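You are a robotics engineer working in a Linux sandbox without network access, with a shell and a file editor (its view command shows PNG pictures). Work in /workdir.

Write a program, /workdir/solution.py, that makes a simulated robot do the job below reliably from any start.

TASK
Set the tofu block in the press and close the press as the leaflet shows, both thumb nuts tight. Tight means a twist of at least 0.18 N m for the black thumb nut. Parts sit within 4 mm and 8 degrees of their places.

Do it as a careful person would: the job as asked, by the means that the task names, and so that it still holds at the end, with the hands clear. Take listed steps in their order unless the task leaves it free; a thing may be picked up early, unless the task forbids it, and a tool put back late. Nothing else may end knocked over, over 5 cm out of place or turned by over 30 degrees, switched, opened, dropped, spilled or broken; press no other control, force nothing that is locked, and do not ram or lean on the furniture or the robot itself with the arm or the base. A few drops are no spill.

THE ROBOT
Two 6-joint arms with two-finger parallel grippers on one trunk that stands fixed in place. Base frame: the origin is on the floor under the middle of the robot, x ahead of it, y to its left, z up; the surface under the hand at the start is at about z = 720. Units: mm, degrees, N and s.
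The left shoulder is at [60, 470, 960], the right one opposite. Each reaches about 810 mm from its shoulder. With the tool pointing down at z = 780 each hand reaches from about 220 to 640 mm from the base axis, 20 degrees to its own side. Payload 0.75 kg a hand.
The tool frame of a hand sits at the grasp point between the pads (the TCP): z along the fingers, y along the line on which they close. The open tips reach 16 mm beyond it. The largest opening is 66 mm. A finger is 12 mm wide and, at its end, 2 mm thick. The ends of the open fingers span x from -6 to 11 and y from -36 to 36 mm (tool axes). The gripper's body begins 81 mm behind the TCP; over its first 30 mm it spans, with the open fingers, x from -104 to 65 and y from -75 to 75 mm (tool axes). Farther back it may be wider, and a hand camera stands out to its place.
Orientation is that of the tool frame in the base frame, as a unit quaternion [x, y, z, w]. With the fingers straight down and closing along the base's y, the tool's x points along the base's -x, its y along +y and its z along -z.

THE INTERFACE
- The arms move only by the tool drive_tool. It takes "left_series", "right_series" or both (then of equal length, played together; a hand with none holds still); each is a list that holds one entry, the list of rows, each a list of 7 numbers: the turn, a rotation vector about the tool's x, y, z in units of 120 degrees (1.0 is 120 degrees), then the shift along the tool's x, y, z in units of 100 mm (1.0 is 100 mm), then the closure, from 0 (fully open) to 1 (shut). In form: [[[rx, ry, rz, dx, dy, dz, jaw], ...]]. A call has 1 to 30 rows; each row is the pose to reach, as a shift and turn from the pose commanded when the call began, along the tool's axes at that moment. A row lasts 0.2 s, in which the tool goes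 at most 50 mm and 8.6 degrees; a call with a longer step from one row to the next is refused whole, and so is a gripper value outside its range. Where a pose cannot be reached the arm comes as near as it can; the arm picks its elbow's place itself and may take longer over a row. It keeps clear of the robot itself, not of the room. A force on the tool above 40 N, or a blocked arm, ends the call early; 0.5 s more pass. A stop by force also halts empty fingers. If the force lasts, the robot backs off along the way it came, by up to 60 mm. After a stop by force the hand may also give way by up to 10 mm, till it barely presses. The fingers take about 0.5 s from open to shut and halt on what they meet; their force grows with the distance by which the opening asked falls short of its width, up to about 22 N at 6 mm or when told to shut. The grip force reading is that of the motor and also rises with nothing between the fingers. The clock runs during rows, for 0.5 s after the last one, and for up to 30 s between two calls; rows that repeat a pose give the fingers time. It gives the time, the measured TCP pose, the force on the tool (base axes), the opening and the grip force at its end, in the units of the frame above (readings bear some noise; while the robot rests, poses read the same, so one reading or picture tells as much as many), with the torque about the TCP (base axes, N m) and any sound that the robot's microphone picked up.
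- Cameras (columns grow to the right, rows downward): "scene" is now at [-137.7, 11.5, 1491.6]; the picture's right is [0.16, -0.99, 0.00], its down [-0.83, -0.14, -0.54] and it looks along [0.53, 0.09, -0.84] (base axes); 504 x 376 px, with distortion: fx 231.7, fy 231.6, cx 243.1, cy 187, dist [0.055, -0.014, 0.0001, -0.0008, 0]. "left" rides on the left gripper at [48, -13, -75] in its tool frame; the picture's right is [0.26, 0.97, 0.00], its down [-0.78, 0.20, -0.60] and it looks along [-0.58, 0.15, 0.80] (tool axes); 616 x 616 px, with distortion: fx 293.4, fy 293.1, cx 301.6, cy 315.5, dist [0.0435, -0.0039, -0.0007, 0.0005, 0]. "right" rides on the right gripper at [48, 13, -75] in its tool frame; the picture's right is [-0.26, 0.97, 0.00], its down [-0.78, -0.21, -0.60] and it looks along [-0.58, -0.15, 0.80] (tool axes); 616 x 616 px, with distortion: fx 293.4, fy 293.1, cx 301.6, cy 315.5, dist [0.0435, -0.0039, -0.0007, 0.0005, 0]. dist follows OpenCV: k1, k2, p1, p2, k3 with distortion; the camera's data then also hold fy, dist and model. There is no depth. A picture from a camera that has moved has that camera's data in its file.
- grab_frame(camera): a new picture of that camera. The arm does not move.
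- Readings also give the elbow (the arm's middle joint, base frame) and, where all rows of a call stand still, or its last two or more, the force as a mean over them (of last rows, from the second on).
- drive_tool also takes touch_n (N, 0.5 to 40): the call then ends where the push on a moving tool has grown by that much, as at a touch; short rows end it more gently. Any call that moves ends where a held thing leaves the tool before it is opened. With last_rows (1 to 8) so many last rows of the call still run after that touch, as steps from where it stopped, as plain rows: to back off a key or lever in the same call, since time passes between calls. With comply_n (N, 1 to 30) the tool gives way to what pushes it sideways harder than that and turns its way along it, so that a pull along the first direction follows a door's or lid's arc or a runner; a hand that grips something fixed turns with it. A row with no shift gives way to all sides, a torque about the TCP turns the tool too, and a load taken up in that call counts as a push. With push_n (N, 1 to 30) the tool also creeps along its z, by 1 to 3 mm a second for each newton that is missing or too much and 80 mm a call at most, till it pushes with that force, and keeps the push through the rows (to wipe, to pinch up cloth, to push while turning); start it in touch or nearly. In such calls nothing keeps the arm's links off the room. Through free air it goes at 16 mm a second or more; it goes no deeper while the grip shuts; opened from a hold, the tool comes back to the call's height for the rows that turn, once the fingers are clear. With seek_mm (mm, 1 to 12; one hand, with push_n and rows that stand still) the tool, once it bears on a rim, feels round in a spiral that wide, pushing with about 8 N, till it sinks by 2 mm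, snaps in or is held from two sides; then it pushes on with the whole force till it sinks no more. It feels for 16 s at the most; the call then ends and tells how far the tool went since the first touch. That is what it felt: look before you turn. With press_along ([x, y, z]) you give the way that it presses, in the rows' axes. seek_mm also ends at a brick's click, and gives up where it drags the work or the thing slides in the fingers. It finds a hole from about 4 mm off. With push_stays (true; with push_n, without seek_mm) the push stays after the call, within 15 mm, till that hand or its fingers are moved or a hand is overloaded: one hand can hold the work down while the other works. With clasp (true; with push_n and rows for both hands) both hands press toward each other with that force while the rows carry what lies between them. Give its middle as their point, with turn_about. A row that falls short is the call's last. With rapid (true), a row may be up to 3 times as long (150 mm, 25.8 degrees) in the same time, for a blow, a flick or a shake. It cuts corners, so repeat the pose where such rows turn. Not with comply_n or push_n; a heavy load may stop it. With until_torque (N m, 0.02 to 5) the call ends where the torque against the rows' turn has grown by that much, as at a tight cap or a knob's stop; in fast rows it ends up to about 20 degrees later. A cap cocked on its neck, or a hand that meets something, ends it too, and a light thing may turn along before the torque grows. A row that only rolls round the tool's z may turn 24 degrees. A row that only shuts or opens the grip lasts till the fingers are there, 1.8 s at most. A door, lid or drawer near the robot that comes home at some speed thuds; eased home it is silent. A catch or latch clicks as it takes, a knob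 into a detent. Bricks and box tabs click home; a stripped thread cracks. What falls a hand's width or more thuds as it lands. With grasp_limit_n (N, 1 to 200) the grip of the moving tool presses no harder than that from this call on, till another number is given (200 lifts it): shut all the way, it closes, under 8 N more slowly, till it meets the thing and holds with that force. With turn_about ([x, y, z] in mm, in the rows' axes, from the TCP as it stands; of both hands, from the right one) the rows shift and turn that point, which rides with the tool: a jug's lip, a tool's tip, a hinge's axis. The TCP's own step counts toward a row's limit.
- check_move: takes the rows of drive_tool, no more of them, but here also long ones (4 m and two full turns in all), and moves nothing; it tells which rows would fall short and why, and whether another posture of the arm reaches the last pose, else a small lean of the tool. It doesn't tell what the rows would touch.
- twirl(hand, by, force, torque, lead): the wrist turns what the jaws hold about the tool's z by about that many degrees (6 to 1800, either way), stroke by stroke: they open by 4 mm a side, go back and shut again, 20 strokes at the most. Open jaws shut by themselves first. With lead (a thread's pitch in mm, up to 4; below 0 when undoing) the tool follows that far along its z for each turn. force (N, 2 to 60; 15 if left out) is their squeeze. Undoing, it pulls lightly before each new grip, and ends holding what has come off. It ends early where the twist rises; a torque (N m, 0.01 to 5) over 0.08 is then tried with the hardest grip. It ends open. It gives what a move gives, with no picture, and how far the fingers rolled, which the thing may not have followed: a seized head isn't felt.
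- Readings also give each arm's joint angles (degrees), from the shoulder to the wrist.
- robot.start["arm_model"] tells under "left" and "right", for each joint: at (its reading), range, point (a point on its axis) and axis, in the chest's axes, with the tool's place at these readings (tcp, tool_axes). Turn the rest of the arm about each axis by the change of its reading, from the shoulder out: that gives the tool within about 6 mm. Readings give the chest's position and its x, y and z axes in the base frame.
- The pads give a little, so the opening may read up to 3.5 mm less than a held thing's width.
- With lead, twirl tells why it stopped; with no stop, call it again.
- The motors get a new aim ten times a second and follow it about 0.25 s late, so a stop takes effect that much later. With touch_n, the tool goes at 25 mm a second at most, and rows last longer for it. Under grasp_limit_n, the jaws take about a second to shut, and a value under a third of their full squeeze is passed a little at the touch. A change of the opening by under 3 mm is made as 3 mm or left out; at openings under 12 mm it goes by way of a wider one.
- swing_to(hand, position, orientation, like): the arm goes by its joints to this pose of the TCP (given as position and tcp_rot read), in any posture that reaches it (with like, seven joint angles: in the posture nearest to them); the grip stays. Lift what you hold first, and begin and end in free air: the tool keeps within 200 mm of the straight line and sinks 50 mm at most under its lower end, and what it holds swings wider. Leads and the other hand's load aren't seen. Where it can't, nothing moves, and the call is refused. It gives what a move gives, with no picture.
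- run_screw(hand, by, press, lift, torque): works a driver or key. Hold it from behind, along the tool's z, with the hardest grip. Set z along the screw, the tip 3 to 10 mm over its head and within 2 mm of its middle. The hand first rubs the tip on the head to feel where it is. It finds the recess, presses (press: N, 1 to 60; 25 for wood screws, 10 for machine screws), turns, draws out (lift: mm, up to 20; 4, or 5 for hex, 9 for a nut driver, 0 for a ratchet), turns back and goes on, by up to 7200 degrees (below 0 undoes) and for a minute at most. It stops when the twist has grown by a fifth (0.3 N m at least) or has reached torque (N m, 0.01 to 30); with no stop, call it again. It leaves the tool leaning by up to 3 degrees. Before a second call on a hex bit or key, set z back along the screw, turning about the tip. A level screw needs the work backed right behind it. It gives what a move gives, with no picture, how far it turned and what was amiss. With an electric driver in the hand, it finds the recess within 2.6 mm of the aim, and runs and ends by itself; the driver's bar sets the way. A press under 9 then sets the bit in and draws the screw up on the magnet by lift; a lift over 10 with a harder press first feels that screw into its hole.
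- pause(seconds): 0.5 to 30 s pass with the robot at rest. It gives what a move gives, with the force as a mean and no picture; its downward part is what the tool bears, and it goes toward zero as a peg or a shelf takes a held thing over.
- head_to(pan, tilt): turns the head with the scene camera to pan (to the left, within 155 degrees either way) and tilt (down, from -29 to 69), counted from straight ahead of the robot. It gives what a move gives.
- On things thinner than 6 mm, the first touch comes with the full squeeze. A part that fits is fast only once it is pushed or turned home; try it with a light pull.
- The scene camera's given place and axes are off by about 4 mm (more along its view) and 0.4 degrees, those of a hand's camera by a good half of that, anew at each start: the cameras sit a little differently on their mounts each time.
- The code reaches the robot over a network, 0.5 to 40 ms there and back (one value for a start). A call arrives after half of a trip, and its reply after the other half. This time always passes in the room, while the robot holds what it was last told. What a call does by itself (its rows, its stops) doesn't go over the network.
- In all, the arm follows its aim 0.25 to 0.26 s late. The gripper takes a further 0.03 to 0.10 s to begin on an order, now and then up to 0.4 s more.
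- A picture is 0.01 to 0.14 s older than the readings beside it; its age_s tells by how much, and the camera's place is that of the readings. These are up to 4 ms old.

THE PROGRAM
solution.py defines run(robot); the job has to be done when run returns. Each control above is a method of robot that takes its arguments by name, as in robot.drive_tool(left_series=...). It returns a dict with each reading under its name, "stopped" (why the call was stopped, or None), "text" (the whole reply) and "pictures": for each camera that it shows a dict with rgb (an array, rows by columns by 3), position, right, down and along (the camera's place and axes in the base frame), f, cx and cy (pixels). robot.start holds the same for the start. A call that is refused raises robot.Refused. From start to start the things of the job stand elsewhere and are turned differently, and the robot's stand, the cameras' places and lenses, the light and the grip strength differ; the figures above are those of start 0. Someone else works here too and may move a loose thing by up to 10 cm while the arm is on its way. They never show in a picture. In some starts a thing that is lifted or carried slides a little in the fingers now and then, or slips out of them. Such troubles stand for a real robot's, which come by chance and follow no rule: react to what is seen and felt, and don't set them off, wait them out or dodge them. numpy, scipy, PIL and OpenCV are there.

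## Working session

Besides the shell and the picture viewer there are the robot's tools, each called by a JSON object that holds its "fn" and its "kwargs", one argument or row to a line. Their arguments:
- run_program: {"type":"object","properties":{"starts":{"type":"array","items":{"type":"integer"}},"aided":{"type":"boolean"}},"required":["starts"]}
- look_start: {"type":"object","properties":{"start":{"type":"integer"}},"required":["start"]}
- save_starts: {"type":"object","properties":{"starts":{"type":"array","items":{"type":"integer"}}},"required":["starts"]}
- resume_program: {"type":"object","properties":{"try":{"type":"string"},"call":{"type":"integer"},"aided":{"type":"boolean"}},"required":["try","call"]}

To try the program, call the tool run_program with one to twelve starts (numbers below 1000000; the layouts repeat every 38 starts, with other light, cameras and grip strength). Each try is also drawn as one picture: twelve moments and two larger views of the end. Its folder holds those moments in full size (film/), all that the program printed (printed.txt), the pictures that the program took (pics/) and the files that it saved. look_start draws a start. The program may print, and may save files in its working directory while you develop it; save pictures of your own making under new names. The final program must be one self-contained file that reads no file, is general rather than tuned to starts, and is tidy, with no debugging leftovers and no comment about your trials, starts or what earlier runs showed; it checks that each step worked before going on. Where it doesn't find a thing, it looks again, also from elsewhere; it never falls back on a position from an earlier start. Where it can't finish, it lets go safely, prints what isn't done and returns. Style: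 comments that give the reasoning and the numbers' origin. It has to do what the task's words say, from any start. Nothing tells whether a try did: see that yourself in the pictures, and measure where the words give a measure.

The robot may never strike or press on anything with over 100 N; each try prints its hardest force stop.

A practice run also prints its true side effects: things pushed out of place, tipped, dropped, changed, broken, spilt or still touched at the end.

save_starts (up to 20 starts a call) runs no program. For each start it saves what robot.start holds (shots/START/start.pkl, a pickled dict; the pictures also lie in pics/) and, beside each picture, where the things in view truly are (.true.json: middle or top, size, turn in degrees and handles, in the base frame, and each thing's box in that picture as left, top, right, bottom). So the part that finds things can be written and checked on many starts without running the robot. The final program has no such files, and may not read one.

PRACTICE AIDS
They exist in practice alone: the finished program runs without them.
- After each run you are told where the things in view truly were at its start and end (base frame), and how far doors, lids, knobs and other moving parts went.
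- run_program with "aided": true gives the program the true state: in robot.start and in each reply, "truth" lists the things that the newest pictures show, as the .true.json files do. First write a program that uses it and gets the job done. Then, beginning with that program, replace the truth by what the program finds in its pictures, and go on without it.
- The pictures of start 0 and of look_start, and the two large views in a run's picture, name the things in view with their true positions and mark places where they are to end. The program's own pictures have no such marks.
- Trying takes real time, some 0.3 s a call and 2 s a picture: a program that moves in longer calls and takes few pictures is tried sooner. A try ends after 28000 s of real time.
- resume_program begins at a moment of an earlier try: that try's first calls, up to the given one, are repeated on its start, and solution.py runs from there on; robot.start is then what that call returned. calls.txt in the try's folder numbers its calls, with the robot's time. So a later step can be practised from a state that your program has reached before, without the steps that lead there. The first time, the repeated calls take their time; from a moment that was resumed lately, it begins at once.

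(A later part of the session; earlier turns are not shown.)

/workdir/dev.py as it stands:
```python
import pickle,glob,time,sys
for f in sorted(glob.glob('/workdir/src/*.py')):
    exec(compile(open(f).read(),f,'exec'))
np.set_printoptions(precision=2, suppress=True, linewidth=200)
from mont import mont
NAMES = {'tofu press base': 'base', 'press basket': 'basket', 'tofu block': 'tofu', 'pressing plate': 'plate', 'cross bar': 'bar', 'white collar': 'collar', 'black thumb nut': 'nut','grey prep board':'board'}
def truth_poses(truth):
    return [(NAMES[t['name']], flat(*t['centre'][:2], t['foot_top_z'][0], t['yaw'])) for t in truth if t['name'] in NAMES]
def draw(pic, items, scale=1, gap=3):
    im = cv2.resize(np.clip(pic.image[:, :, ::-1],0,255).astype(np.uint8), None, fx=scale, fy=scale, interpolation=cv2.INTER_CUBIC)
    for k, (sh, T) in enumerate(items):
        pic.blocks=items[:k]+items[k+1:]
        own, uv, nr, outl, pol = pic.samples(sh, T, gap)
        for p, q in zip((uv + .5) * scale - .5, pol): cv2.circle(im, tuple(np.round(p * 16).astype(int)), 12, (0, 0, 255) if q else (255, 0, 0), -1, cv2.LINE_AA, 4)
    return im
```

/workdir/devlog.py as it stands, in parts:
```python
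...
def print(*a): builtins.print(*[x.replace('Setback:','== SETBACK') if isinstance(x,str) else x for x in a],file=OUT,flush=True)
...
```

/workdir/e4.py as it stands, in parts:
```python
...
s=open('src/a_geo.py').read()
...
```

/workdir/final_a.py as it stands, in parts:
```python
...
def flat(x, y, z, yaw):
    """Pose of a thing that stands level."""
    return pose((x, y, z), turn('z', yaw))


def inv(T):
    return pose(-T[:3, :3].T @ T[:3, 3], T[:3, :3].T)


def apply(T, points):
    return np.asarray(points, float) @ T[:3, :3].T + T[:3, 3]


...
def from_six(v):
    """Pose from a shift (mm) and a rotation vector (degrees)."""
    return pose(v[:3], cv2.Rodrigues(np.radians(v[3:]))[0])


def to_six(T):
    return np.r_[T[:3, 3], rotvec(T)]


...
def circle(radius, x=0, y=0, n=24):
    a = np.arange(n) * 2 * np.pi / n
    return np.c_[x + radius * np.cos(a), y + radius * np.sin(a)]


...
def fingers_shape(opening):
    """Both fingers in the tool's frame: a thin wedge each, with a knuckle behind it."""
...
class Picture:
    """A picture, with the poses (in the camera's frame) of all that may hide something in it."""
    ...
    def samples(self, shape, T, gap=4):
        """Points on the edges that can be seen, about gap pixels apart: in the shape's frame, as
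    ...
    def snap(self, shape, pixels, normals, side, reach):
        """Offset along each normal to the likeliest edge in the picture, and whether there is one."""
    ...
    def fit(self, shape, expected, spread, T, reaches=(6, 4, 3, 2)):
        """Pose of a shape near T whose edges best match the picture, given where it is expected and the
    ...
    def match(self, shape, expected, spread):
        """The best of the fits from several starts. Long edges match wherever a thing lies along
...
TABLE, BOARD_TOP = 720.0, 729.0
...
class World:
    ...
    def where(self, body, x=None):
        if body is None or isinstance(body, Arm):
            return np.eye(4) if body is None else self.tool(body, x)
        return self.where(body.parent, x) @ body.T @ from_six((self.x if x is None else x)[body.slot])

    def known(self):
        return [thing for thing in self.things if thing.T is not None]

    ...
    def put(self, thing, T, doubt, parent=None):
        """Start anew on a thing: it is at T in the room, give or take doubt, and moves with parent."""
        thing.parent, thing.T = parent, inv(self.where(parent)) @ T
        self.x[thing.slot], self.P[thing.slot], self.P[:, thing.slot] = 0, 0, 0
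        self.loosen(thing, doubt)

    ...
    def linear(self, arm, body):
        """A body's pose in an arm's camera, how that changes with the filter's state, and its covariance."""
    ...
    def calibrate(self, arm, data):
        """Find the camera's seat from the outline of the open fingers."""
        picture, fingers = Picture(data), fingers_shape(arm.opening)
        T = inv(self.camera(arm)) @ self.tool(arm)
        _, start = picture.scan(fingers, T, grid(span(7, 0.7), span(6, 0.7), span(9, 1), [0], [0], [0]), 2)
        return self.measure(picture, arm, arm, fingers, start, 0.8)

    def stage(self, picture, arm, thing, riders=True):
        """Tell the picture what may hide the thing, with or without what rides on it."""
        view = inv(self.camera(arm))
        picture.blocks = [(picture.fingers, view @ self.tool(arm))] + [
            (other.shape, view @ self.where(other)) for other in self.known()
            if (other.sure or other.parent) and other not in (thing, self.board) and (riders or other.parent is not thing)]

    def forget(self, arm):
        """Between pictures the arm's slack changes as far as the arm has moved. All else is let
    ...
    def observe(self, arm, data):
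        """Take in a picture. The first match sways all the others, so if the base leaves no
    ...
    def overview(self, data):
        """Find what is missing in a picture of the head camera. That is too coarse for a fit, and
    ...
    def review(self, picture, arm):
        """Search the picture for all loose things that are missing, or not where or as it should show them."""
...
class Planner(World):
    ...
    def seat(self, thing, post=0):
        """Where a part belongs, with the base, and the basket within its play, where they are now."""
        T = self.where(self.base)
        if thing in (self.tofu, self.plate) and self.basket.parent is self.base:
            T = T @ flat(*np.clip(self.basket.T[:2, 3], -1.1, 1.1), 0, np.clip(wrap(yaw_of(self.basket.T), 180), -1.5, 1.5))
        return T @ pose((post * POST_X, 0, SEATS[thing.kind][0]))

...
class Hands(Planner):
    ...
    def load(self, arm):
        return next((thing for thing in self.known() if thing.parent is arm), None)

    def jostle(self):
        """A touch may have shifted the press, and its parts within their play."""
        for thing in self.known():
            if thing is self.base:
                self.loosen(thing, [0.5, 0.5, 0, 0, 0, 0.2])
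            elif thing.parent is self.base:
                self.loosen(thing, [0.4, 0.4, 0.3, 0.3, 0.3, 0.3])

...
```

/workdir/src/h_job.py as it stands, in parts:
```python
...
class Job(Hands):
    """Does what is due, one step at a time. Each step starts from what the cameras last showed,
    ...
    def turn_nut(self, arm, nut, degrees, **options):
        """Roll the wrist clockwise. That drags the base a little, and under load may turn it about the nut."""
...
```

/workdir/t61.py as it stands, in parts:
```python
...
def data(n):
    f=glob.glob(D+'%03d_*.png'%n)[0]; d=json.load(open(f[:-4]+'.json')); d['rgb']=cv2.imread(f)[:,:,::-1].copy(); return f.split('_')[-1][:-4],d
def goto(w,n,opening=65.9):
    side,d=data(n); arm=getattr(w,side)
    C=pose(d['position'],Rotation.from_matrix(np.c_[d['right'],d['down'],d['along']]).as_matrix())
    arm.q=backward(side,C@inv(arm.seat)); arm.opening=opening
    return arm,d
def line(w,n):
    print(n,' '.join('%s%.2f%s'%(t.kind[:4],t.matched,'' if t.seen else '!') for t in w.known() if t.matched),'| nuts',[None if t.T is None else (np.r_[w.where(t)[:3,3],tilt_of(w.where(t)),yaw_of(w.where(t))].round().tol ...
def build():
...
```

```bash
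cd /workdir; export OMP_NUM_THREADS=1 OPENBLAS_NUM_THREADS=1; cat > t67.py <<'EOF'
"""replay of runs/044_start120: height of the first nut"""
__name__='x'; exec(open('t61.py').read())
D='runs/044_start120/pics/'
class F: start=pickle.load(open('shots/120/start.pkl','rb'))
def prepare():
    w=Job(F); w.overview(data(4)[1])
    for ns in ((7,8,11,14,16,19),(23,24,26,29,31,34)):
        print(w.calibrate(*goto(w,ns[0])))
        for n in ns[1:]:
            arm,d=goto(w,n); w.review(w.observe(arm,d),arm)
    w.put(w.base,flat(437,33,BOARD_TOP,-90),[5,5,.1,.03,.03,3])
    for t,p in ((w.basket,0),(w.tofu,0),(w.plate,0),(w.bar,0),(w.collars[0],1),(w.collars[1],-1)):
        w.put(t,w.seat(t,p),[1,1,.4,.4,.4,1],w.base); t.post=p; t.sure=True
    for t in w.nuts: t.T=None; t.sure=False
    for n in (215,255): 
        arm,d=goto(w,n); w.observe(arm,d); line(w,n)
    return w
def say(w,n,b):
    print(n,' '.join('%s%.2f%s'%(t.kind[:4],t.matched,'' if t.seen else '!') for t in w.known() if t.matched),'| nut',to_six(b.T).round(1),'sd z %.2f'%np.sqrt(w.P[b.slot,b.slot][2,2]),'| bar',np.r_[w.bar.T[:3,3],w.bar.T[2,0]*76].round(1),'coll',w.collars[0].T[2,3].round(1),'base',to_six(w.where(w.base))[[0,1,2,5]].round(1),flush=True)
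def turned(w,b,arm,deg):
    class A:
        q=np.zeros(6); twist=0
        def roll(s,d,**k): s.q=s.q+[0,0,0,0,0,d]
    w.turn_nut(A(),b,deg)
import copy
w0=prepare()
for yaw0 in range(0,60,20):
    w=copy.deepcopy(w0); b=w.nuts[0]; b.sure=True; b.post=1; print('--',yaw0)
    w.put(b,w.where(w.base)@flat(76,0,104,yaw0),[.15,.15,.5,.3,.3,15],w.base)
    for n in (286,347,357,366,376,384,394,403,412,420,429,440,452):
        arm,d=goto(w,n,51)
        if n>347: turned(w,b,arm,{440:20,452:40}.get(n,290))
        w.jostle(); w.observe(arm,d); say(w,n,b)
EOF
python3 t67.py
```

```text
True
True
215 base0.99 boar0.65 bar0.99 plat0.72 bask0.99 coll0.99 | nuts [None, None]
255 base0.96 boar0.81 bar0.96 plat0.82 bask0.97 coll0.99 coll1.00 | nuts [None, None]
-- 0
286 base0.99 boar0.98 bar0.75 bask0.93 nut0.89 coll1.00 | nut [ 75.8   0.3 104.3  -0.2  -0.1 -18.9] sd z 0.28 | bar [-0.1 -0.6 75.  -1. ] coll 87.1 base [440.7  35.6 729.1 -90. ]
347 base1.00 boar0.98 bar1.00 plat0.96 bask0.92 nut0.87 | nut [ 75.7   0.3 104.5  -0.2  -0.1 -18.8] sd z 0.31 | bar [ 0.  -0.7 75.2 -1.4] coll 87.2 base [440.8  35.5 729.1 -90.2]
357 base0.94 boar0.97 bar0.82 plat1.00 bask0.90 nut0.87 coll1.00 | nut [ 76.    0.8 106.1  -0.4   0.1  40. ] sd z 0.37 | bar [ 0.   0.  75.3 -2. ] coll 87.4 base [438.6  37.2 729.1 -89.9]
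366 base0.88 boar0.97 bar0.81 plat0.96 bask0.83 nut0.86 | nut [ 76.1   0.8 106.   -0.3   0.5 100.1] sd z 0.39 | bar [ 0.1  0.5 75.4 -2.4] coll 87.4 base [438.5  35.3 729.1 -89.3]
376 base0.95 boar0.97 bar0.81 plat0.89 bask0.81 nut0.87 coll1.00 | nut [ 76.3   0.9 105.3   0.    0.8 159.6] sd z 0.36 | bar [ 0.5  0.8 75.6 -3. ] coll 87.6 base [438.1  35.5 729.  -89.2]
384 base0.96 boar0.96 bar0.83 plat0.95 bask0.84 nut0.88 | nut [  76.3    1.   104.8   -0.4   -0.7 -140.6] sd z 0.36 | bar [ 0.4  1.  75.7 -3.3] coll 87.6 base [437.2  35.5 729.  -89.5]
394 base0.96 boar0.97 bar0.79 plat0.99 bask0.76 nut0.88 | nut [ 76.3   1.  103.8  -0.6  -0.3 -80.4] sd z 0.35 | bar [-0.1  1.2 76.  -3.7] coll 87.7 base [436.9  34.7 729.  -89.5]
403 base0.96 boar0.97 bar0.84 plat1.00 bask0.81 nut0.86 | nut [ 76.4   1.  103.   -0.6   0.1 -20.7] sd z 0.34 | bar [-0.3  1.2 76.  -3.9] coll 87.7 base [437.2  33.8 729.  -89.1]
412 base0.97 boar0.96 bar0.81 plat1.00 bask0.78 nut0.86 | nut [ 76.3   1.  102.1  -0.5   0.4  39.8] sd z 0.35 | bar [-0.2  1.3 76.2 -4. ] coll 87.7 base [437.1  33.8 729.  -89.2]
420 base0.92 boar0.97 bar0.81 plat1.00 bask0.81 nut0.86 | nut [ 76.3   0.9 100.8  -0.2   0.8  99.7] sd z 0.37 | bar [-0.   1.1 76.6 -4.1] coll 87.7 base [437.2  32.9 729.  -89.1]
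429 base0.92 boar0.97 bar0.81 plat1.00 bask0.76 nut0.88 | nut [ 76.3   0.9  99.5   0.3   0.9 159.8] sd z 0.37 | bar [ 0.1  1.1 76.9 -4.5] coll 87.7 base [437.2  33.  729.  -89.3]
440 base0.90 boar0.97 bar0.80 plat0.96 bask0.78 nut0.88 | nut [ 76.1   0.7  99.5  -0.    0.7 154.8] sd z 0.34 | bar [-0.   0.9 77.4 -4.7] coll 87.7 base [437.2  33.2 729.  -89.5]
452 base0.98 boar0.98 bar0.95 plat1.00 bask0.81 nut0.90 | nut [ 76.    0.3  97.1  -0.4   0.5 124.4] sd z 0.30 | bar [-0.   0.  77.4 -4.7] coll 87.7 base [440.2  31.4 729.  -89.9]
-- 20
286 base0.99 boar0.98 bar0.73 bask0.93 nut0.89 coll1.00 | nut [ 75.8   0.3 104.3  -0.3  -0.   41. ] sd z 0.28 | bar [-0.1 -0.6 75.  -1. ] coll 87.1 base [440.7  35.6 729.1 -90. ]
347 base1.00 boar0.98 bar1.00 plat0.96 bask0.93 nut0.85 | nut [ 75.7   0.3 104.5  -0.3  -0.   41.1] sd z 0.31 | bar [ 0.  -0.7 75.2 -1.4] coll 87.2 base [440.8  35.5 729.1 -90.2]
357 base0.94 boar0.97 bar0.83 plat1.00 bask0.88 nut0.86 coll1.00 | nut [ 76.    0.8 106.1  -0.3   0.3 100. ] sd z 0.37 | bar [ 0.   0.  75.3 -2. ] coll 87.4 base [438.7  37.1 729.1 -89.9]
366 base0.89 boar0.97 bar0.82 plat1.00 bask0.83 nut0.85 | nut [ 76.1   0.8 105.9  -0.    0.8 160.1] sd z 0.38 | bar [ 0.1  0.5 75.5 -2.4] coll 87.4 base [438.6  35.3 729.1 -89.3]
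376 base0.96 boar0.97 bar0.81 plat0.96 bask0.85 nut0.89 coll1.00 | nut [  76.3    0.9  105.2   -0.4   -0.6 -140.3] sd z 0.36 | bar [ 0.5  0.8 75.7 -2.9] coll 87.6 base [438.3  35.4 729.  -89.2]
384 base0.96 boar0.97 bar0.81 plat1.00 bask0.83 nut0.88 | nut [ 76.3   1.  104.7  -0.6  -0.3 -80.5] sd z 0.36 | bar [ 0.5  1.  75.8 -3.3] coll 87.6 base [437.3  35.4 729.  -89.5]
394 base0.97 boar0.97 bar0.81 plat1.00 bask0.77 nut0.88 | nut [ 76.3   1.  103.9  -0.6   0.1 -20.3] sd z 0.35 | bar [-0.1  1.2 76.  -3.6] coll 87.6 base [436.9  34.7 729.  -89.5]
403 base0.96 boar0.97 bar0.81 plat1.00 bask0.83 nut0.87 | nut [ 76.4   1.  103.   -0.5   0.4  39.4] sd z 0.34 | bar [-0.3  1.2 76.1 -3.9] coll 87.7 base [437.2  33.8 729.  -89.1]
412 base0.96 boar0.96 bar0.83 plat1.00 bask0.78 nut0.86 | nut [ 76.3   1.  102.1  -0.3   0.7  99.8] sd z 0.35 | bar [-0.2  1.2 76.3 -4. ] coll 87.7 base [437.2  33.8 729.  -89.2]
420 base0.91 boar0.97 bar0.80 plat1.00 bask0.79 nut0.88 | nut [ 76.3   0.9 100.8   0.3   1.  159.7] sd z 0.37 | bar [-0.   1.1 76.7 -4.2] coll 87.7 base [437.2  32.9 729.  -89.1]
429 base0.91 boar0.97 bar0.80 plat1.00 bask0.78 nut0.87 | nut [  76.3    0.9   99.5   -0.7   -0.6 -140.2] sd z 0.38 | bar [ 0.1  1.  77.  -4.5] coll 87.7 base [437.3  32.9 729.  -89.3]
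440 base0.88 boar0.97 bar0.87 plat1.00 bask0.81 nut0.88 | nut [  76.1    0.7   99.1   -0.3   -0.6 -145.1] sd z 0.36 | bar [ 0.   0.9 78.1 -4.8] coll 87.7 base [437.5  33.  729.  -89.5]
452 base0.99 boar0.98 bar0.98 plat1.00 bask0.81 nut0.92 | nut [  76.     0.3   96.9    0.    -0.8 -175.6] sd z 0.30 | bar [-0.  -0.1 77.6 -4.8] coll 87.7 base [440.4  31.4 729.  -89.8]
-- 40
286 base0.99 boar0.98 bar0.74 bask0.93 nut0.88 coll1.00 | nut [ 75.8   0.3 104.3  -0.3  -0.   41.1] sd z 0.28 | bar [-0.1 -0.6 75.  -1. ] coll 87.1 base [440.7  35.6 729.1 -90. ]
347 base1.00 boar0.98 bar1.00 plat0.96 bask0.93 nut0.85 | nut [ 75.7   0.3 104.5  -0.3  -0.   41.1] sd z 0.31 | bar [ 0.  -0.7 75.2 -1.4] coll 87.2 base [440.8  35.5 729.1 -90.2]
357 base0.94 boar0.97 bar0.82 plat1.00 bask0.88 nut0.86 coll1.00 | nut [ 76.    0.8 106.   -0.3   0.3 100. ] sd z 0.37 | bar [ 0.   0.  75.3 -2. ] coll 87.4 base [438.7  37.1 729.1 -89.9]
366 base0.88 boar0.97 bar0.81 plat0.96 bask0.83 nut0.85 | nut [ 76.1   0.8 106.   -0.    0.8 160.1] sd z 0.39 | bar [ 0.1  0.5 75.5 -2.4] coll 87.4 base [438.5  35.3 729.1 -89.3]
376 base0.96 boar0.97 bar0.80 plat0.97 bask0.83 nut0.89 coll1.00 | nut [  76.3    0.8  105.1   -0.4   -0.6 -140.3] sd z 0.37 | bar [ 0.5  0.7 75.6 -2.9] coll 87.6 base [438.3  35.5 729.  -89.2]
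384 base0.96 boar0.96 bar0.83 plat1.00 bask0.83 nut0.89 | nut [ 76.3   1.  104.7  -0.6  -0.3 -80.5] sd z 0.37 | bar [ 0.5  1.  75.8 -3.3] coll 87.6 base [437.3  35.4 729.  -89.5]
394 base0.97 boar0.97 bar0.81 plat1.00 bask0.77 nut0.87 | nut [ 76.3   1.  103.9  -0.6   0.1 -20.3] sd z 0.35 | bar [-0.1  1.2 75.9 -3.6] coll 87.6 base [436.8  34.7 729.  -89.5]
403 base0.96 boar0.97 bar0.82 plat1.00 bask0.82 nut0.87 | nut [ 76.4   1.  103.   -0.4   0.4  39.4] sd z 0.34 | bar [-0.3  1.3 76.1 -3.9] coll 87.6 base [437.1  33.8 729.  -89.1]
412 base0.96 boar0.96 bar0.83 plat1.00 bask0.78 nut0.87 | nut [ 76.3   1.  102.1  -0.3   0.7  99.8] sd z 0.35 | bar [-0.2  1.3 76.2 -4. ] coll 87.7 base [437.1  33.9 729.  -89.2]
420 base0.91 boar0.97 bar0.82 plat1.00 bask0.81 nut0.88 | nut [ 76.3   0.9 100.8   0.3   1.  159.7] sd z 0.37 | bar [-0.   1.2 76.5 -4.2] coll 87.7 base [437.1  32.9 729.  -89.1]
429 base0.88 boar0.97 bar0.80 plat1.00 bask0.75 nut0.88 | nut [  76.2    0.8   99.3   -0.6   -0.6 -140.2] sd z 0.38 | bar [ 0.1  1.  76.7 -4.5] coll 87.7 base [437.4  32.9 729.  -89.3]
440 base0.87 boar0.97 bar0.81 plat1.00 bask0.80 nut0.87 | nut [  76.1    0.7   99.2   -0.3   -0.6 -145.2] sd z 0.36 | bar [-0.   0.8 77.1 -4.8] coll 87.7 base [437.4  33.1 729.  -89.5]
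452 base0.99 boar0.97 bar0.95 plat1.00 bask0.83 nut0.92 | nut [  75.9    0.2   96.8    0.1   -0.8 -175.6] sd z 0.30 | bar [-0.1 -0.  77.1 -4.7] coll 87.7 base [440.4  31.3 729.  -89.9]
```

```bash
cd /workdir; export OMP_NUM_THREADS=1 OPENBLAS_NUM_THREADS=1; cat > t68.py <<'EOF'
"""the base's fit in picture 357 of 044_start120"""
src=open('t67.py').read(); exec(src[:src.index('for yaw0')])
w=w0; b=w.nuts[0]; b.sure=True; b.post=1
w.put(b,w.where(w.base)@flat(76,0,104,40),[.15,.15,.5,.3,.3,15],w.base)
for n in (286,347):
    arm,d=goto(w,n,51); w.jostle(); w.observe(arm,d); say(w,n,b)
pickle.dump((w.x,w.P,[(t.T,None if t.parent is None else w.things.index(t.parent),t.sure,t.post) for t in w.things],[a.looked_from for a in w.arms]),open('s120.pkl','wb'))
arm,d=goto(w,357,51); turned(w,b,arm,290); w.jostle(); w.forget(arm)
pic=Picture(d); pic.fingers=fingers_shape(51); w.stage(pic,arm,w.base)
ex,rate,spread=w.linear(arm,w.base); print('sd',np.sqrt(np.diag(spread)))
sh=w.base.shape; fits=[]
r=pic.match(sh,ex,spread); print('match',to_six(inv(ex)@r[0]),r[2],'post sd',np.sqrt(np.diag(np.linalg.inv(r[1]+np.linalg.inv(spread))))); fits.append(r)
rng=np.random.default_rng(0); R=[]
for k in range(40):
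    s=r[0]@from_six(np.r_[rng.normal(size=3)*[1,1,2],0,0,0]); q=pic.fit(sh,ex,spread,s,(4,3,2))
    R.append(q)
for q in sorted(R,key=lambda q:-q[2])[::3]: print(to_six(inv(ex)@q[0]),round(q[2],3))
fits.append(max(R,key=lambda q:q[2])); ims=[]
for T,_,m in fits:
    own,px,nr,outl,side=pic.samples(sh,T,3); off,found=pic.snap(sh,px,nr,side,2); good=found&(np.abs(off)<0.7+0.2*pic.focal[0]/apply(T,own)[:,2])
    im=cv2.resize(np.clip((pic.image[:,:,::-1]/255)**0.7*290,0,255).astype(np.uint8),None,fx=3,fy=3,interpolation=cv2.INTER_CUBIC)
    for p,f,g in zip(px,found,good): cv2.circle(im,tuple(((p+.5)*3).astype(int)),2,(255,0,0) if g else (0,165,255) if f else (0,0,255),-1)
    im=cv2.rotate(im,cv2.ROTATE_180)[700:1700,230:1180].copy(); cv2.putText(im,'%.2f'%m,(5,30),0,1,(0,0,0),2); ims.append(im)
cv2.imwrite('v/a.png',np.hstack(ims))
EOF
python3 t68.py; python3 - <<'EOF'
import glob,re
for f in sorted(glob.glob('runs/03[78]*/out.txt')+glob.glob('runs/041*/out.txt')):
    s=open(f).read().split('== screw')[2]
    print(f[5:-8],[float(re.findall(r'-?\d+\.\d*',l)[2]) for l in s.split('\n') if l.startswith('   nut')])
EOF
```

```text
True
True
215 base0.99 boar0.65 bar0.99 plat0.72 bask0.99 coll0.99 | nuts [None, None]
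255 base0.96 boar0.81 bar0.96 plat0.82 bask0.97 coll0.99 coll1.00 | nuts [None, None]
286 base0.99 boar0.98 bar0.74 bask0.93 nut0.88 coll1.00 | nut [ 75.8   0.3 104.3  -0.3  -0.   41.1] sd z 0.28 | bar [-0.1 -0.6 75.  -1. ] coll 87.1 base [440.7  35.6 729.1 -90. ]
347 base1.00 boar0.98 bar1.00 plat0.96 bask0.93 nut0.85 | nut [ 75.7   0.3 104.5  -0.3  -0.   41.1] sd z 0.31 | bar [ 0.  -0.7 75.2 -1.4] coll 87.2 base [440.8  35.5 729.1 -90.2]
sd [3.75 3.77 1.68 0.22 0.23 2.96]
match [-0.04  0.65 -4.46 -0.34 -0.38  0.11] 0.9360327266655536 post sd [0.08 0.07 0.45 0.17 0.14 0.06]
[-0.07  1.1   0.86  0.05  0.06  0.08] 0.991
[-0.07  1.1   0.86  0.05  0.07  0.08] 0.989
[-0.06  1.1   0.84  0.05  0.07  0.08] 0.988
[-0.07  1.1   0.86  0.05  0.07  0.08] 0.985
[-0.07  1.1   0.87  0.05  0.06  0.08] 0.985
[-0.07  1.1   0.86  0.05  0.06  0.08] 0.982
[-0.04  0.64 -4.58 -0.35 -0.39  0.11] 0.949
[-0.04  0.65 -4.48 -0.34 -0.39  0.11] 0.941
[-0.04  0.64 -4.51 -0.34 -0.39  0.11] 0.939
[-0.04  0.65 -4.45 -0.34 -0.38  0.11] 0.936
[-0.04  0.65 -4.44 -0.34 -0.39  0.11] 0.935
[-0.05  0.65 -4.43 -0.34 -0.38  0.1 ] 0.934
[-0.05  0.72 -3.65 -0.28 -0.31  0.1 ] 0.869
[-0.06  3.01 -2.44 -0.16 -0.18  0.09] 0.595
037_start40 [103.9, 103.1, 102.0, 100.9, 99.9, 98.8, 97.5, 96.6, 96.4]
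037_start47 [104.6, 103.1, 102.0, 101.1, 100.0, 99.1, 98.0, 97.1, 96.8]
037_start50 [104.2, 102.8, 101.9, 100.9, 99.8, 98.7, 97.6, 96.6, 96.1]
037_start54 [104.4, 103.2, 102.3, 101.2, 100.2, 99.1, 98.0, 96.9, 96.6]
037_start56 [104.3, 103.1, 102.0, 100.8, 100.0, 98.7, 98.0, 96.9]
037_start59 [104.5, 103.1, 101.9, 101.1, 99.8, 98.9, 98.0, 96.8, 96.5]
037_start61 [104.5, 103.4, 102.4, 101.1, 100.1, 99.0, 97.9, 96.9, 96.7]
037_start62 [104.2, 103.2, 102.0, 101.0, 100.0, 98.8, 97.5, 96.8, 96.4]
038_start63 [104.6, 103.3, 102.1, 101.0, 99.8, 99.1, 98.1, 97.0, 96.8]
038_start65 [104.3, 103.3, 102.2, 101.1, 100.0, 99.0, 97.9, 96.9, 96.9]
038_start66 [104.3, 103.2, 102.1, 101.0, 99.9, 98.9, 97.8, 96.8, 96.6]
038_start67 [104.4, 103.4, 102.3, 101.2, 99.9, 98.8, 97.6, 96.6, 96.3]
038_start68 [104.6, 103.2, 102.1, 101.1, 100.1, 99.0, 97.9, 97.0, 96.7]
038_start69 [104.4, 103.1, 101.9, 100.9, 99.9, 98.7, 97.8, 96.7, 96.6]
038_start70 [104.1, 103.1, 102.0, 100.8, 99.8, 98.7, 97.8, 96.7, 96.6]
038_start72 [104.3, 102.9, 101.8, 100.8, 99.8, 98.7, 97.8, 96.8, 96.7]
038_start73 [104.3, 103.3, 102.3, 101.2, 100.1, 99.0, 97.9, 96.9, 96.8]
038_start74 [104.5, 103.2, 102.0, 100.9, 100.0, 98.9, 97.8, 96.9]
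038_start75 [104.4, 103.0, 102.0, 101.2, 100.0, 99.0, 97.9, 96.9, 96.6]
041_start101 [104.5, 103.2, 102.1, 101.0, 100.2, 99.1, 98.1, 97.2, 97.1]
041_start104 [104.4, 103.2, 102.1, 100.9, 99.9, 98.8, 97.8, 96.8, 96.6]
```

View /workdir/v/a.png

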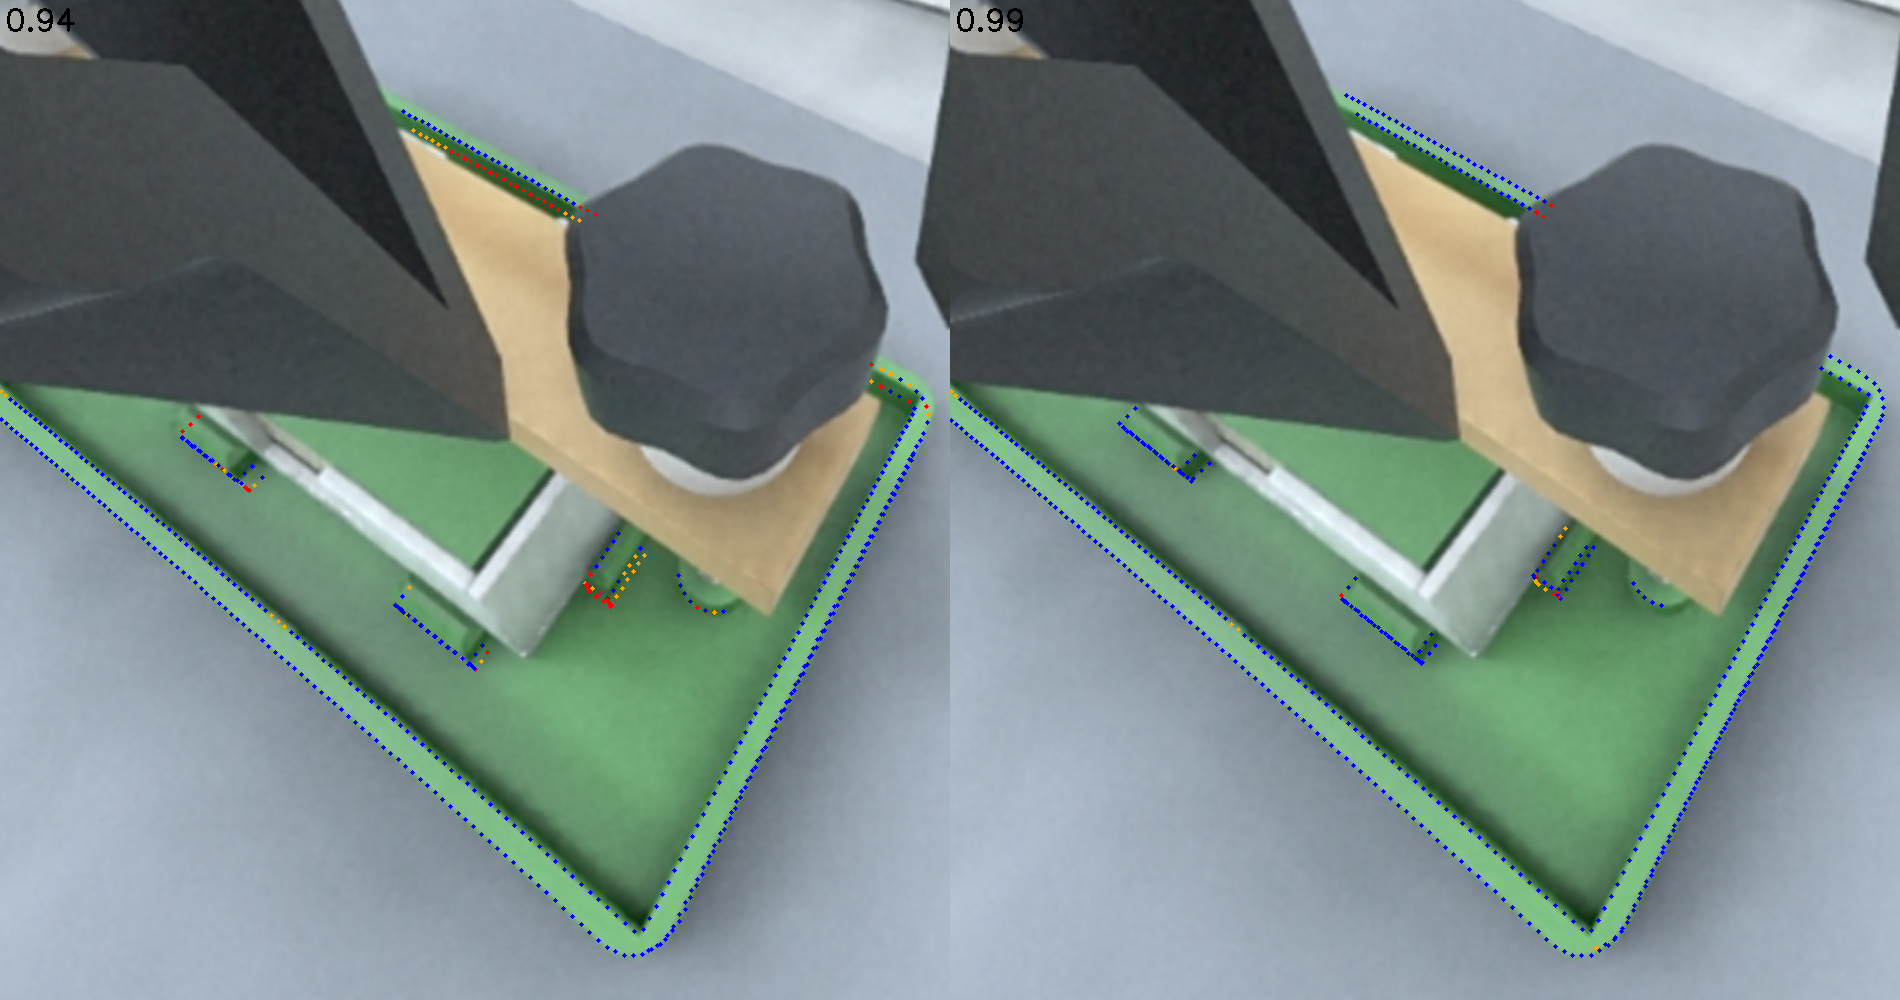

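```bash
cd /workdir; ls; wc -l src/*.py solution.py; cmp solution.py final_a.py && echo same
```

```text
ba.py
ba006.pkl
cams006.pkl
ck.py
dev.py
devlog.py
e1.py
e2.py
e3.py
e4.py
ed.py
epi.py
exp1.py
exp10.py
exp11.py
exp12.py
exp13.py
exp14.py
exp15.py
exp16.py
exp17.py
exp18.py
exp2.py
exp3.py
exp4.py
exp5.py
exp6.py
exp7.py
exp8.py
exp9.py
fcal.py
final_a.py
fing.pkl
ftri.py
fz.py
geo.pkl
geo.py
lay.py
lib0.py
mk.sh
ml.py
mont.py
n1.txt
n2.txt
o0.pkl
o1.pkl
o1.txt
o2.txt
old41.txt
pics
plot.py
replay.py
runs
s104.pkl
s120.pkl
sc.py
shots
show.py
sm.sh
solution.py
src
src_bak1
src_bak2
src_bak3
src_bak4
src_bak5
src_bak6
src_bak7
src_bak8
src_bak9
start0
strays.pkl
t1.py
t10.py
t11.py
t12.py
t13.py
t14.py
t15.py
t16.py
t17.py
t18.py
t19.py
t2.py
t20.py
t21.py
t22.py
t23.py
t24.py
t25.py
t26.py
t27.py
t28.py
t29.py
t3.py
t30.py
t31.py
t32.py
t33.py
t34.py
t35.py
t36.py
t37.py
t38.py
t39.py
t4.py
t40.py
t41.py
t42.py
t43.py
t44.py
t45.py
t46.py
t47.py
t48.py
t49.py
t5.py
t50.py
t51.py
t52.py
t53.py
t54.py
t55.py
t56.py
t57.py
t58.py
t59.py
t6.py
t60.py
t61.py
t62.py
t63.py
t64.py
t65.py
t66.py
t67.py
t68.py
t7.py
t8.py
t9.py
v
vis0.py
zoom.py
    93 src/a_geo.py
   179 src/b_arm.py
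   253 src/c_shapes.py
   224 src/d_see.py
   471 src/e_world.py
   257 src/f_plan.py
   273 src/g_move.py
   300 src/h_job.py
  2050 solution.py
  4100 total
same
```

```bash
cd /workdir; cat src/h_job.py
```

```text
# ---------------------------------------------------------------- the job

# Places (x, y, z) and headings from which the left hand surveys its half; the right one mirrors them.
SURVEY = ((400, 330, 1000, -90), (400, 130, 1000, -90), (380, 80, 960, -20), (470, 230, 970, 0), (330, 300, 980, 0))

PITCH = 1.25                                                # of the posts' thread (M8)
LEVEL = 97.7                                                # height of both nuts' undersides as they begin to press a level bar
BEARS = 0.13                                                # N m; a nut that runs free reads up to 0.1
ROLL = 158                                                  # how far the wrist is rolled either way; its stop is at 174
STEPS, REPEATS = 90, 7                                      # the job takes about 25 steps; how often one setback may recur


def tight(nut):
    """Tight is 0.18 N m. A reading holds up to 0.06 of the wrist's own friction and 0.05 of noise;
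    the rest is margin. From about 0.7 on, the base turns along and the pads ride over the lobes."""
    last = np.array(nut.twists[-8:])
    return bool(nut.post and (np.any(last >= 0.42) or np.sum(last >= 0.32) >= 3))


class Job(Hands):
    """Does what is due, one step at a time. Each step starts from what the cameras last showed,
    so after a setback the same loop finds the way on."""

    surveyed = False

    def survey(self):
        for arm in self.arms:
            arm.swing(backward(arm.side, parked(arm.side)))
        self.robot.head_to(pan=0, tilt=55)
        self.overview(self.robot.grab_frame(camera='scene')['pictures']['scene'])
        for arm, side in zip(self.arms, (1, -1)):
            calibrated = False
            for x, y, z, yaw in SURVEY:
                self.travel(arm, downward((x, side * y, z), side * yaw))
                calibrated = calibrated or self.calibrate(arm, self.robot.grab_frame(camera=arm.side)['pictures'][arm.side])
                if calibrated:
                    self.look(arm)
            if not calibrated:
                raise Setback('the %s camera does not show its fingers' % arm.side)
        self.surveyed = True

    def search(self, thing):
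        """Look where it was, then with the head, then all over the table, till a hand camera has it."""
        def places():
            for yaw in (0, 70, -70):
                if thing.T is None:
                    for arm in self.arms:
                        self.park(arm)
                    self.overview(self.robot.grab_frame(camera='scene')['pictures']['scene'])
                if thing.T is not None:
                    yield self.where(thing)[:3, 3], yaw
            middle = 450 if self.board.T is None else self.where(self.board)[0, 3]
            for n, y in enumerate((-390, -240, -80, 80, 240, 390)):
                for x in (-90, 90)[::(-1) ** n]:
                    yield np.array([middle + x, y]), 0

        thing.tumbled = thing.kind in LIES
        for place, yaw in places():
            self.peer(place, yaw)
            if thing.sure:
                return
        raise Setback('the %s is nowhere to be seen' % thing.kind)

    def carry(self, thing, route, support, finish):
        """Take a thing up and finish with it at the route's end. A failure counts against that route."""
        before, spot = self.failures, inv(self.where(support)) @ route.end
        self.failures += tuple((route.arm.side, T @ route.grip) for T in (self.where(thing), route.end))
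        self.pick(thing, route)
        finish(route.arm, thing, support, spot)
        self.failures = before

    def set_down(self, thing, route):
        """Take a thing to a stopover, which is on the board or on the fitted bar."""
        self.carry(thing, route, self.base if route.end[2, 3] > BOARD_TOP + 50 else self.board, self.place)

    def set_aside(self, things, goal=None, reserved=()):
        """Take one of some things to a free place. If they are hemmed in, a neighbour goes first."""
        def room(thing):
            return gap(thing.shape, self.where(thing), things[0].shape, self.where(things[0]))

        others = [thing for thing in self.loose() if thing not in things and thing is not self.bar and room(thing) < 30]
        movers = things + sorted(others, key=room)
        for thing in movers:
            route = self.stopover(thing, goal if thing in things else None, reserved)
            if route:
                return self.set_down(thing, route)
        for thing in movers:
            T = self.where(thing)
            route = (tilt_of(T) > 20 or not self.route(thing, T, T)) and self.righting(thing)
            if route:
                return self.carry(thing, route, self.board, self.tip)
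        things[0].sure = False                              # it may not lie as it seemed to
        raise Setback('no hand gets at the %s' % things[0].kind)

    def pull_up_base(self, route, blocking, swept):
        """Slide the base to where both arms can work on it, once that way is clear."""
        if blocking:
            return self.set_aside(blocking, reserved=swept)
        self.carry(self.base, route, self.board, self.drag)

    def seated(self, thing, post):
        """Is a part in its place? A nut is as soon as it is on the tip of its post. The plate may
        seem too high, as the gap round it looks like its edge; on the basket's rim it would be tilted."""
        off = inv(self.seat(thing, post)) @ self.where(thing)
        height, tilt = {'nut': (9.5, 6), 'plate': (4.5, 3)}.get(thing.kind, (3, 6))
        return (np.linalg.norm(off[:2, 3]) < 3.3 and abs(off[2, 3]) < height and tilt_of(off) < tilt
                and (thing.period < 180 or abs(wrap(yaw_of(off), 180)) < 6))

    def install(self, parts):
        """Put the next of some like parts into the press, or find that it is there."""
        posts = [0] if len(parts) == 1 else [k for k in (1, -1) if all(part.post != k for part in parts)]
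        parts = [part for part in parts if part.post is None]
        for part in parts:
            for post in posts:
                if self.seated(part, post):
                    T = self.where(part)
                    height = (T if part.kind == 'nut' else self.seat(part, post))[2, 3]
                    part.post, part.tumbled = post, False
                    return self.put(part, flat(*T[:2, 3], height, yaw_of(T)), [0.4] * 6, self.base)
        pairs = list(zip(sorted(parts, key=lambda part: self.where(part)[1, 3]),
                         sorted(posts, key=lambda post: self.seat(parts[0], post)[1, 3])))
        for part, post in pairs:
            route = self.route(part, self.where(part), self.seat(part, post), part.kind == 'nut')
            detour = route and route.cost > 50 and self.stopover(part, self.seat(part, post))
            if detour and detour.cost + 30 < route.cost:    # two easy moves are surer than an awkward one
                return self.set_down(part, detour)
            if route:
                seat, entry = SEATS[part.kind]
                return self.carry(part, route, self.base, self.start_nut if part.kind == 'nut' else partial(self.place, entry=entry - seat))
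        self.set_aside([part], self.seat(part, post))

    # -- the nuts

    def start_nut(self, arm, nut, base, spot):
        """The tip of the post goes 2.5 mm into a nut before the thread begins; half a turn then holds it.
        A nut that rests on the tip's edge is hardly higher, but lies beside the axis."""
        self.bring(arm, nut, base, spot, 40)
        for _ in range(7):
            self.hover(arm, nut, base, spot, 18)
            if self.lower(arm, nut, base, spot, 5) < 8.6 and np.linalg.norm(self.offset(nut, base, spot)[:2]) < 1:
                on_axis = flat(*spot[:2, 3], 104.5, yaw_of(inv(self.where(base)) @ self.where(nut)))
                self.put(nut, self.where(base) @ on_axis, [0.15, 0.15, 0.5, 0.3, 0.3, 2], base)
                nut.post, nut.tumbled, nut.twists = int(np.sign(spot[0, 3])), False, []
                self.turn_nut(arm, nut, ROLL - arm.q[5])
                self.let_go(arm, nut)
                return self.go(arm, raised(self.tool(arm), 60), step=15)
        raise Setback('the nut does not go on its post')

    def turn_nut(self, arm, nut, degrees, **options):
        """Roll the wrist clockwise. That drags the base a little, and under load may turn it about the nut."""
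        start = arm.q[5]
        try:
            arm.roll(degrees, **options)
        finally:
            degrees = max(arm.q[5] - start, 0)
            nut.T = nut.T @ flat(0, 0, -PITCH * degrees / 360, -degrees)
            self.loosen(nut, np.array([0, 0, 0.8, 0.2, 0.2, 15]) * np.sqrt(degrees / 300))
            self.loosen(self.base, np.array([3.5, 3.5, 0, 0, 0, 3]) * np.sqrt(degrees / 300))
        along = np.array([0, -np.radians(nut.post * POST_X), 0, 0, 0, 1]) * min(0.6 * degrees, 7) * (arm.twist > BEARS)
        self.P[self.base.slot, self.base.slot] += np.outer(along, along)

    def tighten(self, arm, nut):
        """A stroke in short steps, with the twist read at rest after each. It ends early where the
        pads begin to ride over the lobes, and after 36 degrees under load, since the base may be turning along."""
        degrees, loaded, opening = 4, 0, arm.opening
        while arm.q[5] + degrees < ROLL and loaded < 36 and abs(arm.opening - opening) < 0.9 and not tight(nut):
            self.turn_nut(arm, nut, degrees, step=6, rest=3)
            nut.twists.append(arm.twist)
            loaded += degrees * (arm.twist > 0.17)
            degrees = 6 if arm.twist > BEARS else 12

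    def let_go(self, arm, nut):
        """Stop pressing, open, and roll back till the camera faces the press."""
        arm.follow([arm.q])
        arm.grip(opening_for(WIDTH['nut']))
        arm.roll(-arm.q[5])
        self.check_nut(arm, nut)

    def check_nut(self, arm, nut):
        self.jostle()
        for _ in range(2):
            self.look(arm)
            if nut.seen and self.base.seen:
                return
        nut.sure = self.base.sure = False
        raise Setback('the nut is not where it was')

    def screw(self, nut, height, home):
        """Run a nut down to a height in fast strokes of the wrist, and if asked on till it is tight."""
        def over(roll):
            T = downward(apply(self.where(nut), (0, 0, 6 + TIP[2])), 0)
            return T @ flat(0, 0, 0, roll - self.joints(arm, T)[5])

        arm = min(self.arms, key=lambda arm: np.linalg.norm(self.where(nut)[:2, 3] - SHOULDER[arm.side][:2]))
        self.travel(arm, raised(over(0), 45))
        arm.grip(opening_for(WIDTH['nut']))
        self.check_nut(arm, nut)
        for _ in range(14):
            free, bears = (nut.T[2, 3] - height) / PITCH * 360, max(nut.twists[-3:], default=0) > BEARS
            if tight(nut) or (free < 90 and not home):
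                return self.go(arm, raised(self.tool(arm), 60), step=15)
            # Roll back to where the pads meet two dales, and get onto the nut's axis.
            first = -60 if bears else 30 - ROLL
            first += wrap(yaw_of(inv(self.tool(arm)) @ self.where(nut)) + arm.q[5] - first, 60)
            arm.roll(first - arm.q[5])
            for _ in range(3):
                off = apply(inv(self.tool(arm)) @ self.where(nut), (0, 0, 6)) - TIP * [0, 0, 1]
                if np.linalg.norm(off[:2]) < 1.1 and abs(off[2]) < 3:
                    break
                self.sink(arm, over(first))
            arm.grip(0)
            if abs(arm.opening - 30.5) > 2.2:
                raise Setback('the fingers have missed the nut')
            self.go(arm, raised(self.tool(arm), -4), step=4)        # pressing keeps the base from turning along
            try:
                if free > 24 and not bears:
                    self.turn_nut(arm, nut, min(ROLL - arm.q[5], free), until_torque=0.25)
                if home or bears:
                    self.tighten(arm, nut)
            except Setback:                                 # it may bear sooner than it should: feel for that next
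                nut.twists.append(1.1 * BEARS)
            self.let_go(arm, nut)
        raise Setback('a nut does not get tight')

    # -- the order of things

    def undone(self):
        parts = [self.basket, self.tofu, self.plate, self.bar, *self.collars, *self.nuts]
        return ['the %s is not in its place' % part.kind for part in parts if part.post is None or not part.sure] \
            + ['a nut is not tight' for nut in self.nuts if not tight(nut)] \
            + ['a nut seems to have jammed high on its post' for nut in self.nuts if tight(nut) and nut.T[2, 3] > LEVEL + 3]

    def step(self):
        """Do the next thing. Returns False when none is left."""
        if not self.surveyed:
            return self.survey()
        for thing in self.things:
            if not thing.sure:
                return self.search(thing)
        groups = [group for group in ([self.basket], [self.tofu], [self.plate], [self.bar], self.collars, self.nuts)
                  if any(part.post is None for part in group)]
        reach = REACH + (20 if not groups else -2 if self.basket.post is None else 2)      # the fuller, the less it is moved
        plan = not self.workable(self.where(self.base), reach) and self.work_place()
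        if plan:
            return self.pull_up_base(*plan)
        if groups:
            return self.install(groups[0])
        # One nut alone only tips the bar, which bears once the two heights add up to those of a level
        # one. So the first is run down to its height, the second tightened, and then the first.
        low, high = sorted(self.nuts, key=lambda nut: nut.T[2, 3])
        if low.T[2, 3] > LEVEL + 0.5 and not tight(low) and not tight(high):
            return self.screw(low, LEVEL, home=False)
        for nut, other in ((high, low), (low, high)):
            if not tight(nut):
                return self.screw(nut, np.inf if tight(other) else 2 * LEVEL + 0.9 - other.T[2, 3], home=True)
        return False

    def free_hands(self):
        for arm in self.arms:
            if self.load(arm):
                self.put_back(arm, self.load(arm))
            if arm.opening < 62:
                arm.grip(min(arm.opening + 22, 66))
            if self.tool(arm)[2, 3] < SAFE:
                self.go(arm, self.tool(arm) @ pose((0, 0, -60)), step=15)
            arm.settle()
            arm.grip(66)
        self.jostle()


def run(robot):
    job, setbacks, troubled = Job(robot), Counter(), False
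    mishaps = (Setback, robot.Refused, ValueError)          # the last: a view too poor to reckon with
    for _ in range(STEPS):
        try:
            if troubled:
                job.free_hands()
            troubled = False
            if job.step() is False:
                break
        except mishaps as setback:
            print('Setback: %s.' % setback)
            setbacks[str(setback), len(job.undone())] += 2 if 'nowhere' in str(setback) else 1      # a whole search is thorough
            troubled = True
            if max(setbacks.values()) >= REPEATS:
                break
    for _ in range(2):                                      # after giving up, let go of everything
        if troubled:
            with suppress(*mishaps):
                job.free_hands()
                troubled = False
    for arm in job.arms:
        with suppress(*mishaps):
            job.park(arm)
    if job.undone():
        print('Not done: %s.' % '; '.join(job.undone()))
    else:
        print('The press is closed. The nuts were tightened to %.2f and %.2f N m.' % tuple(max(nut.twists[-8:]) for nut in job.nuts))
```

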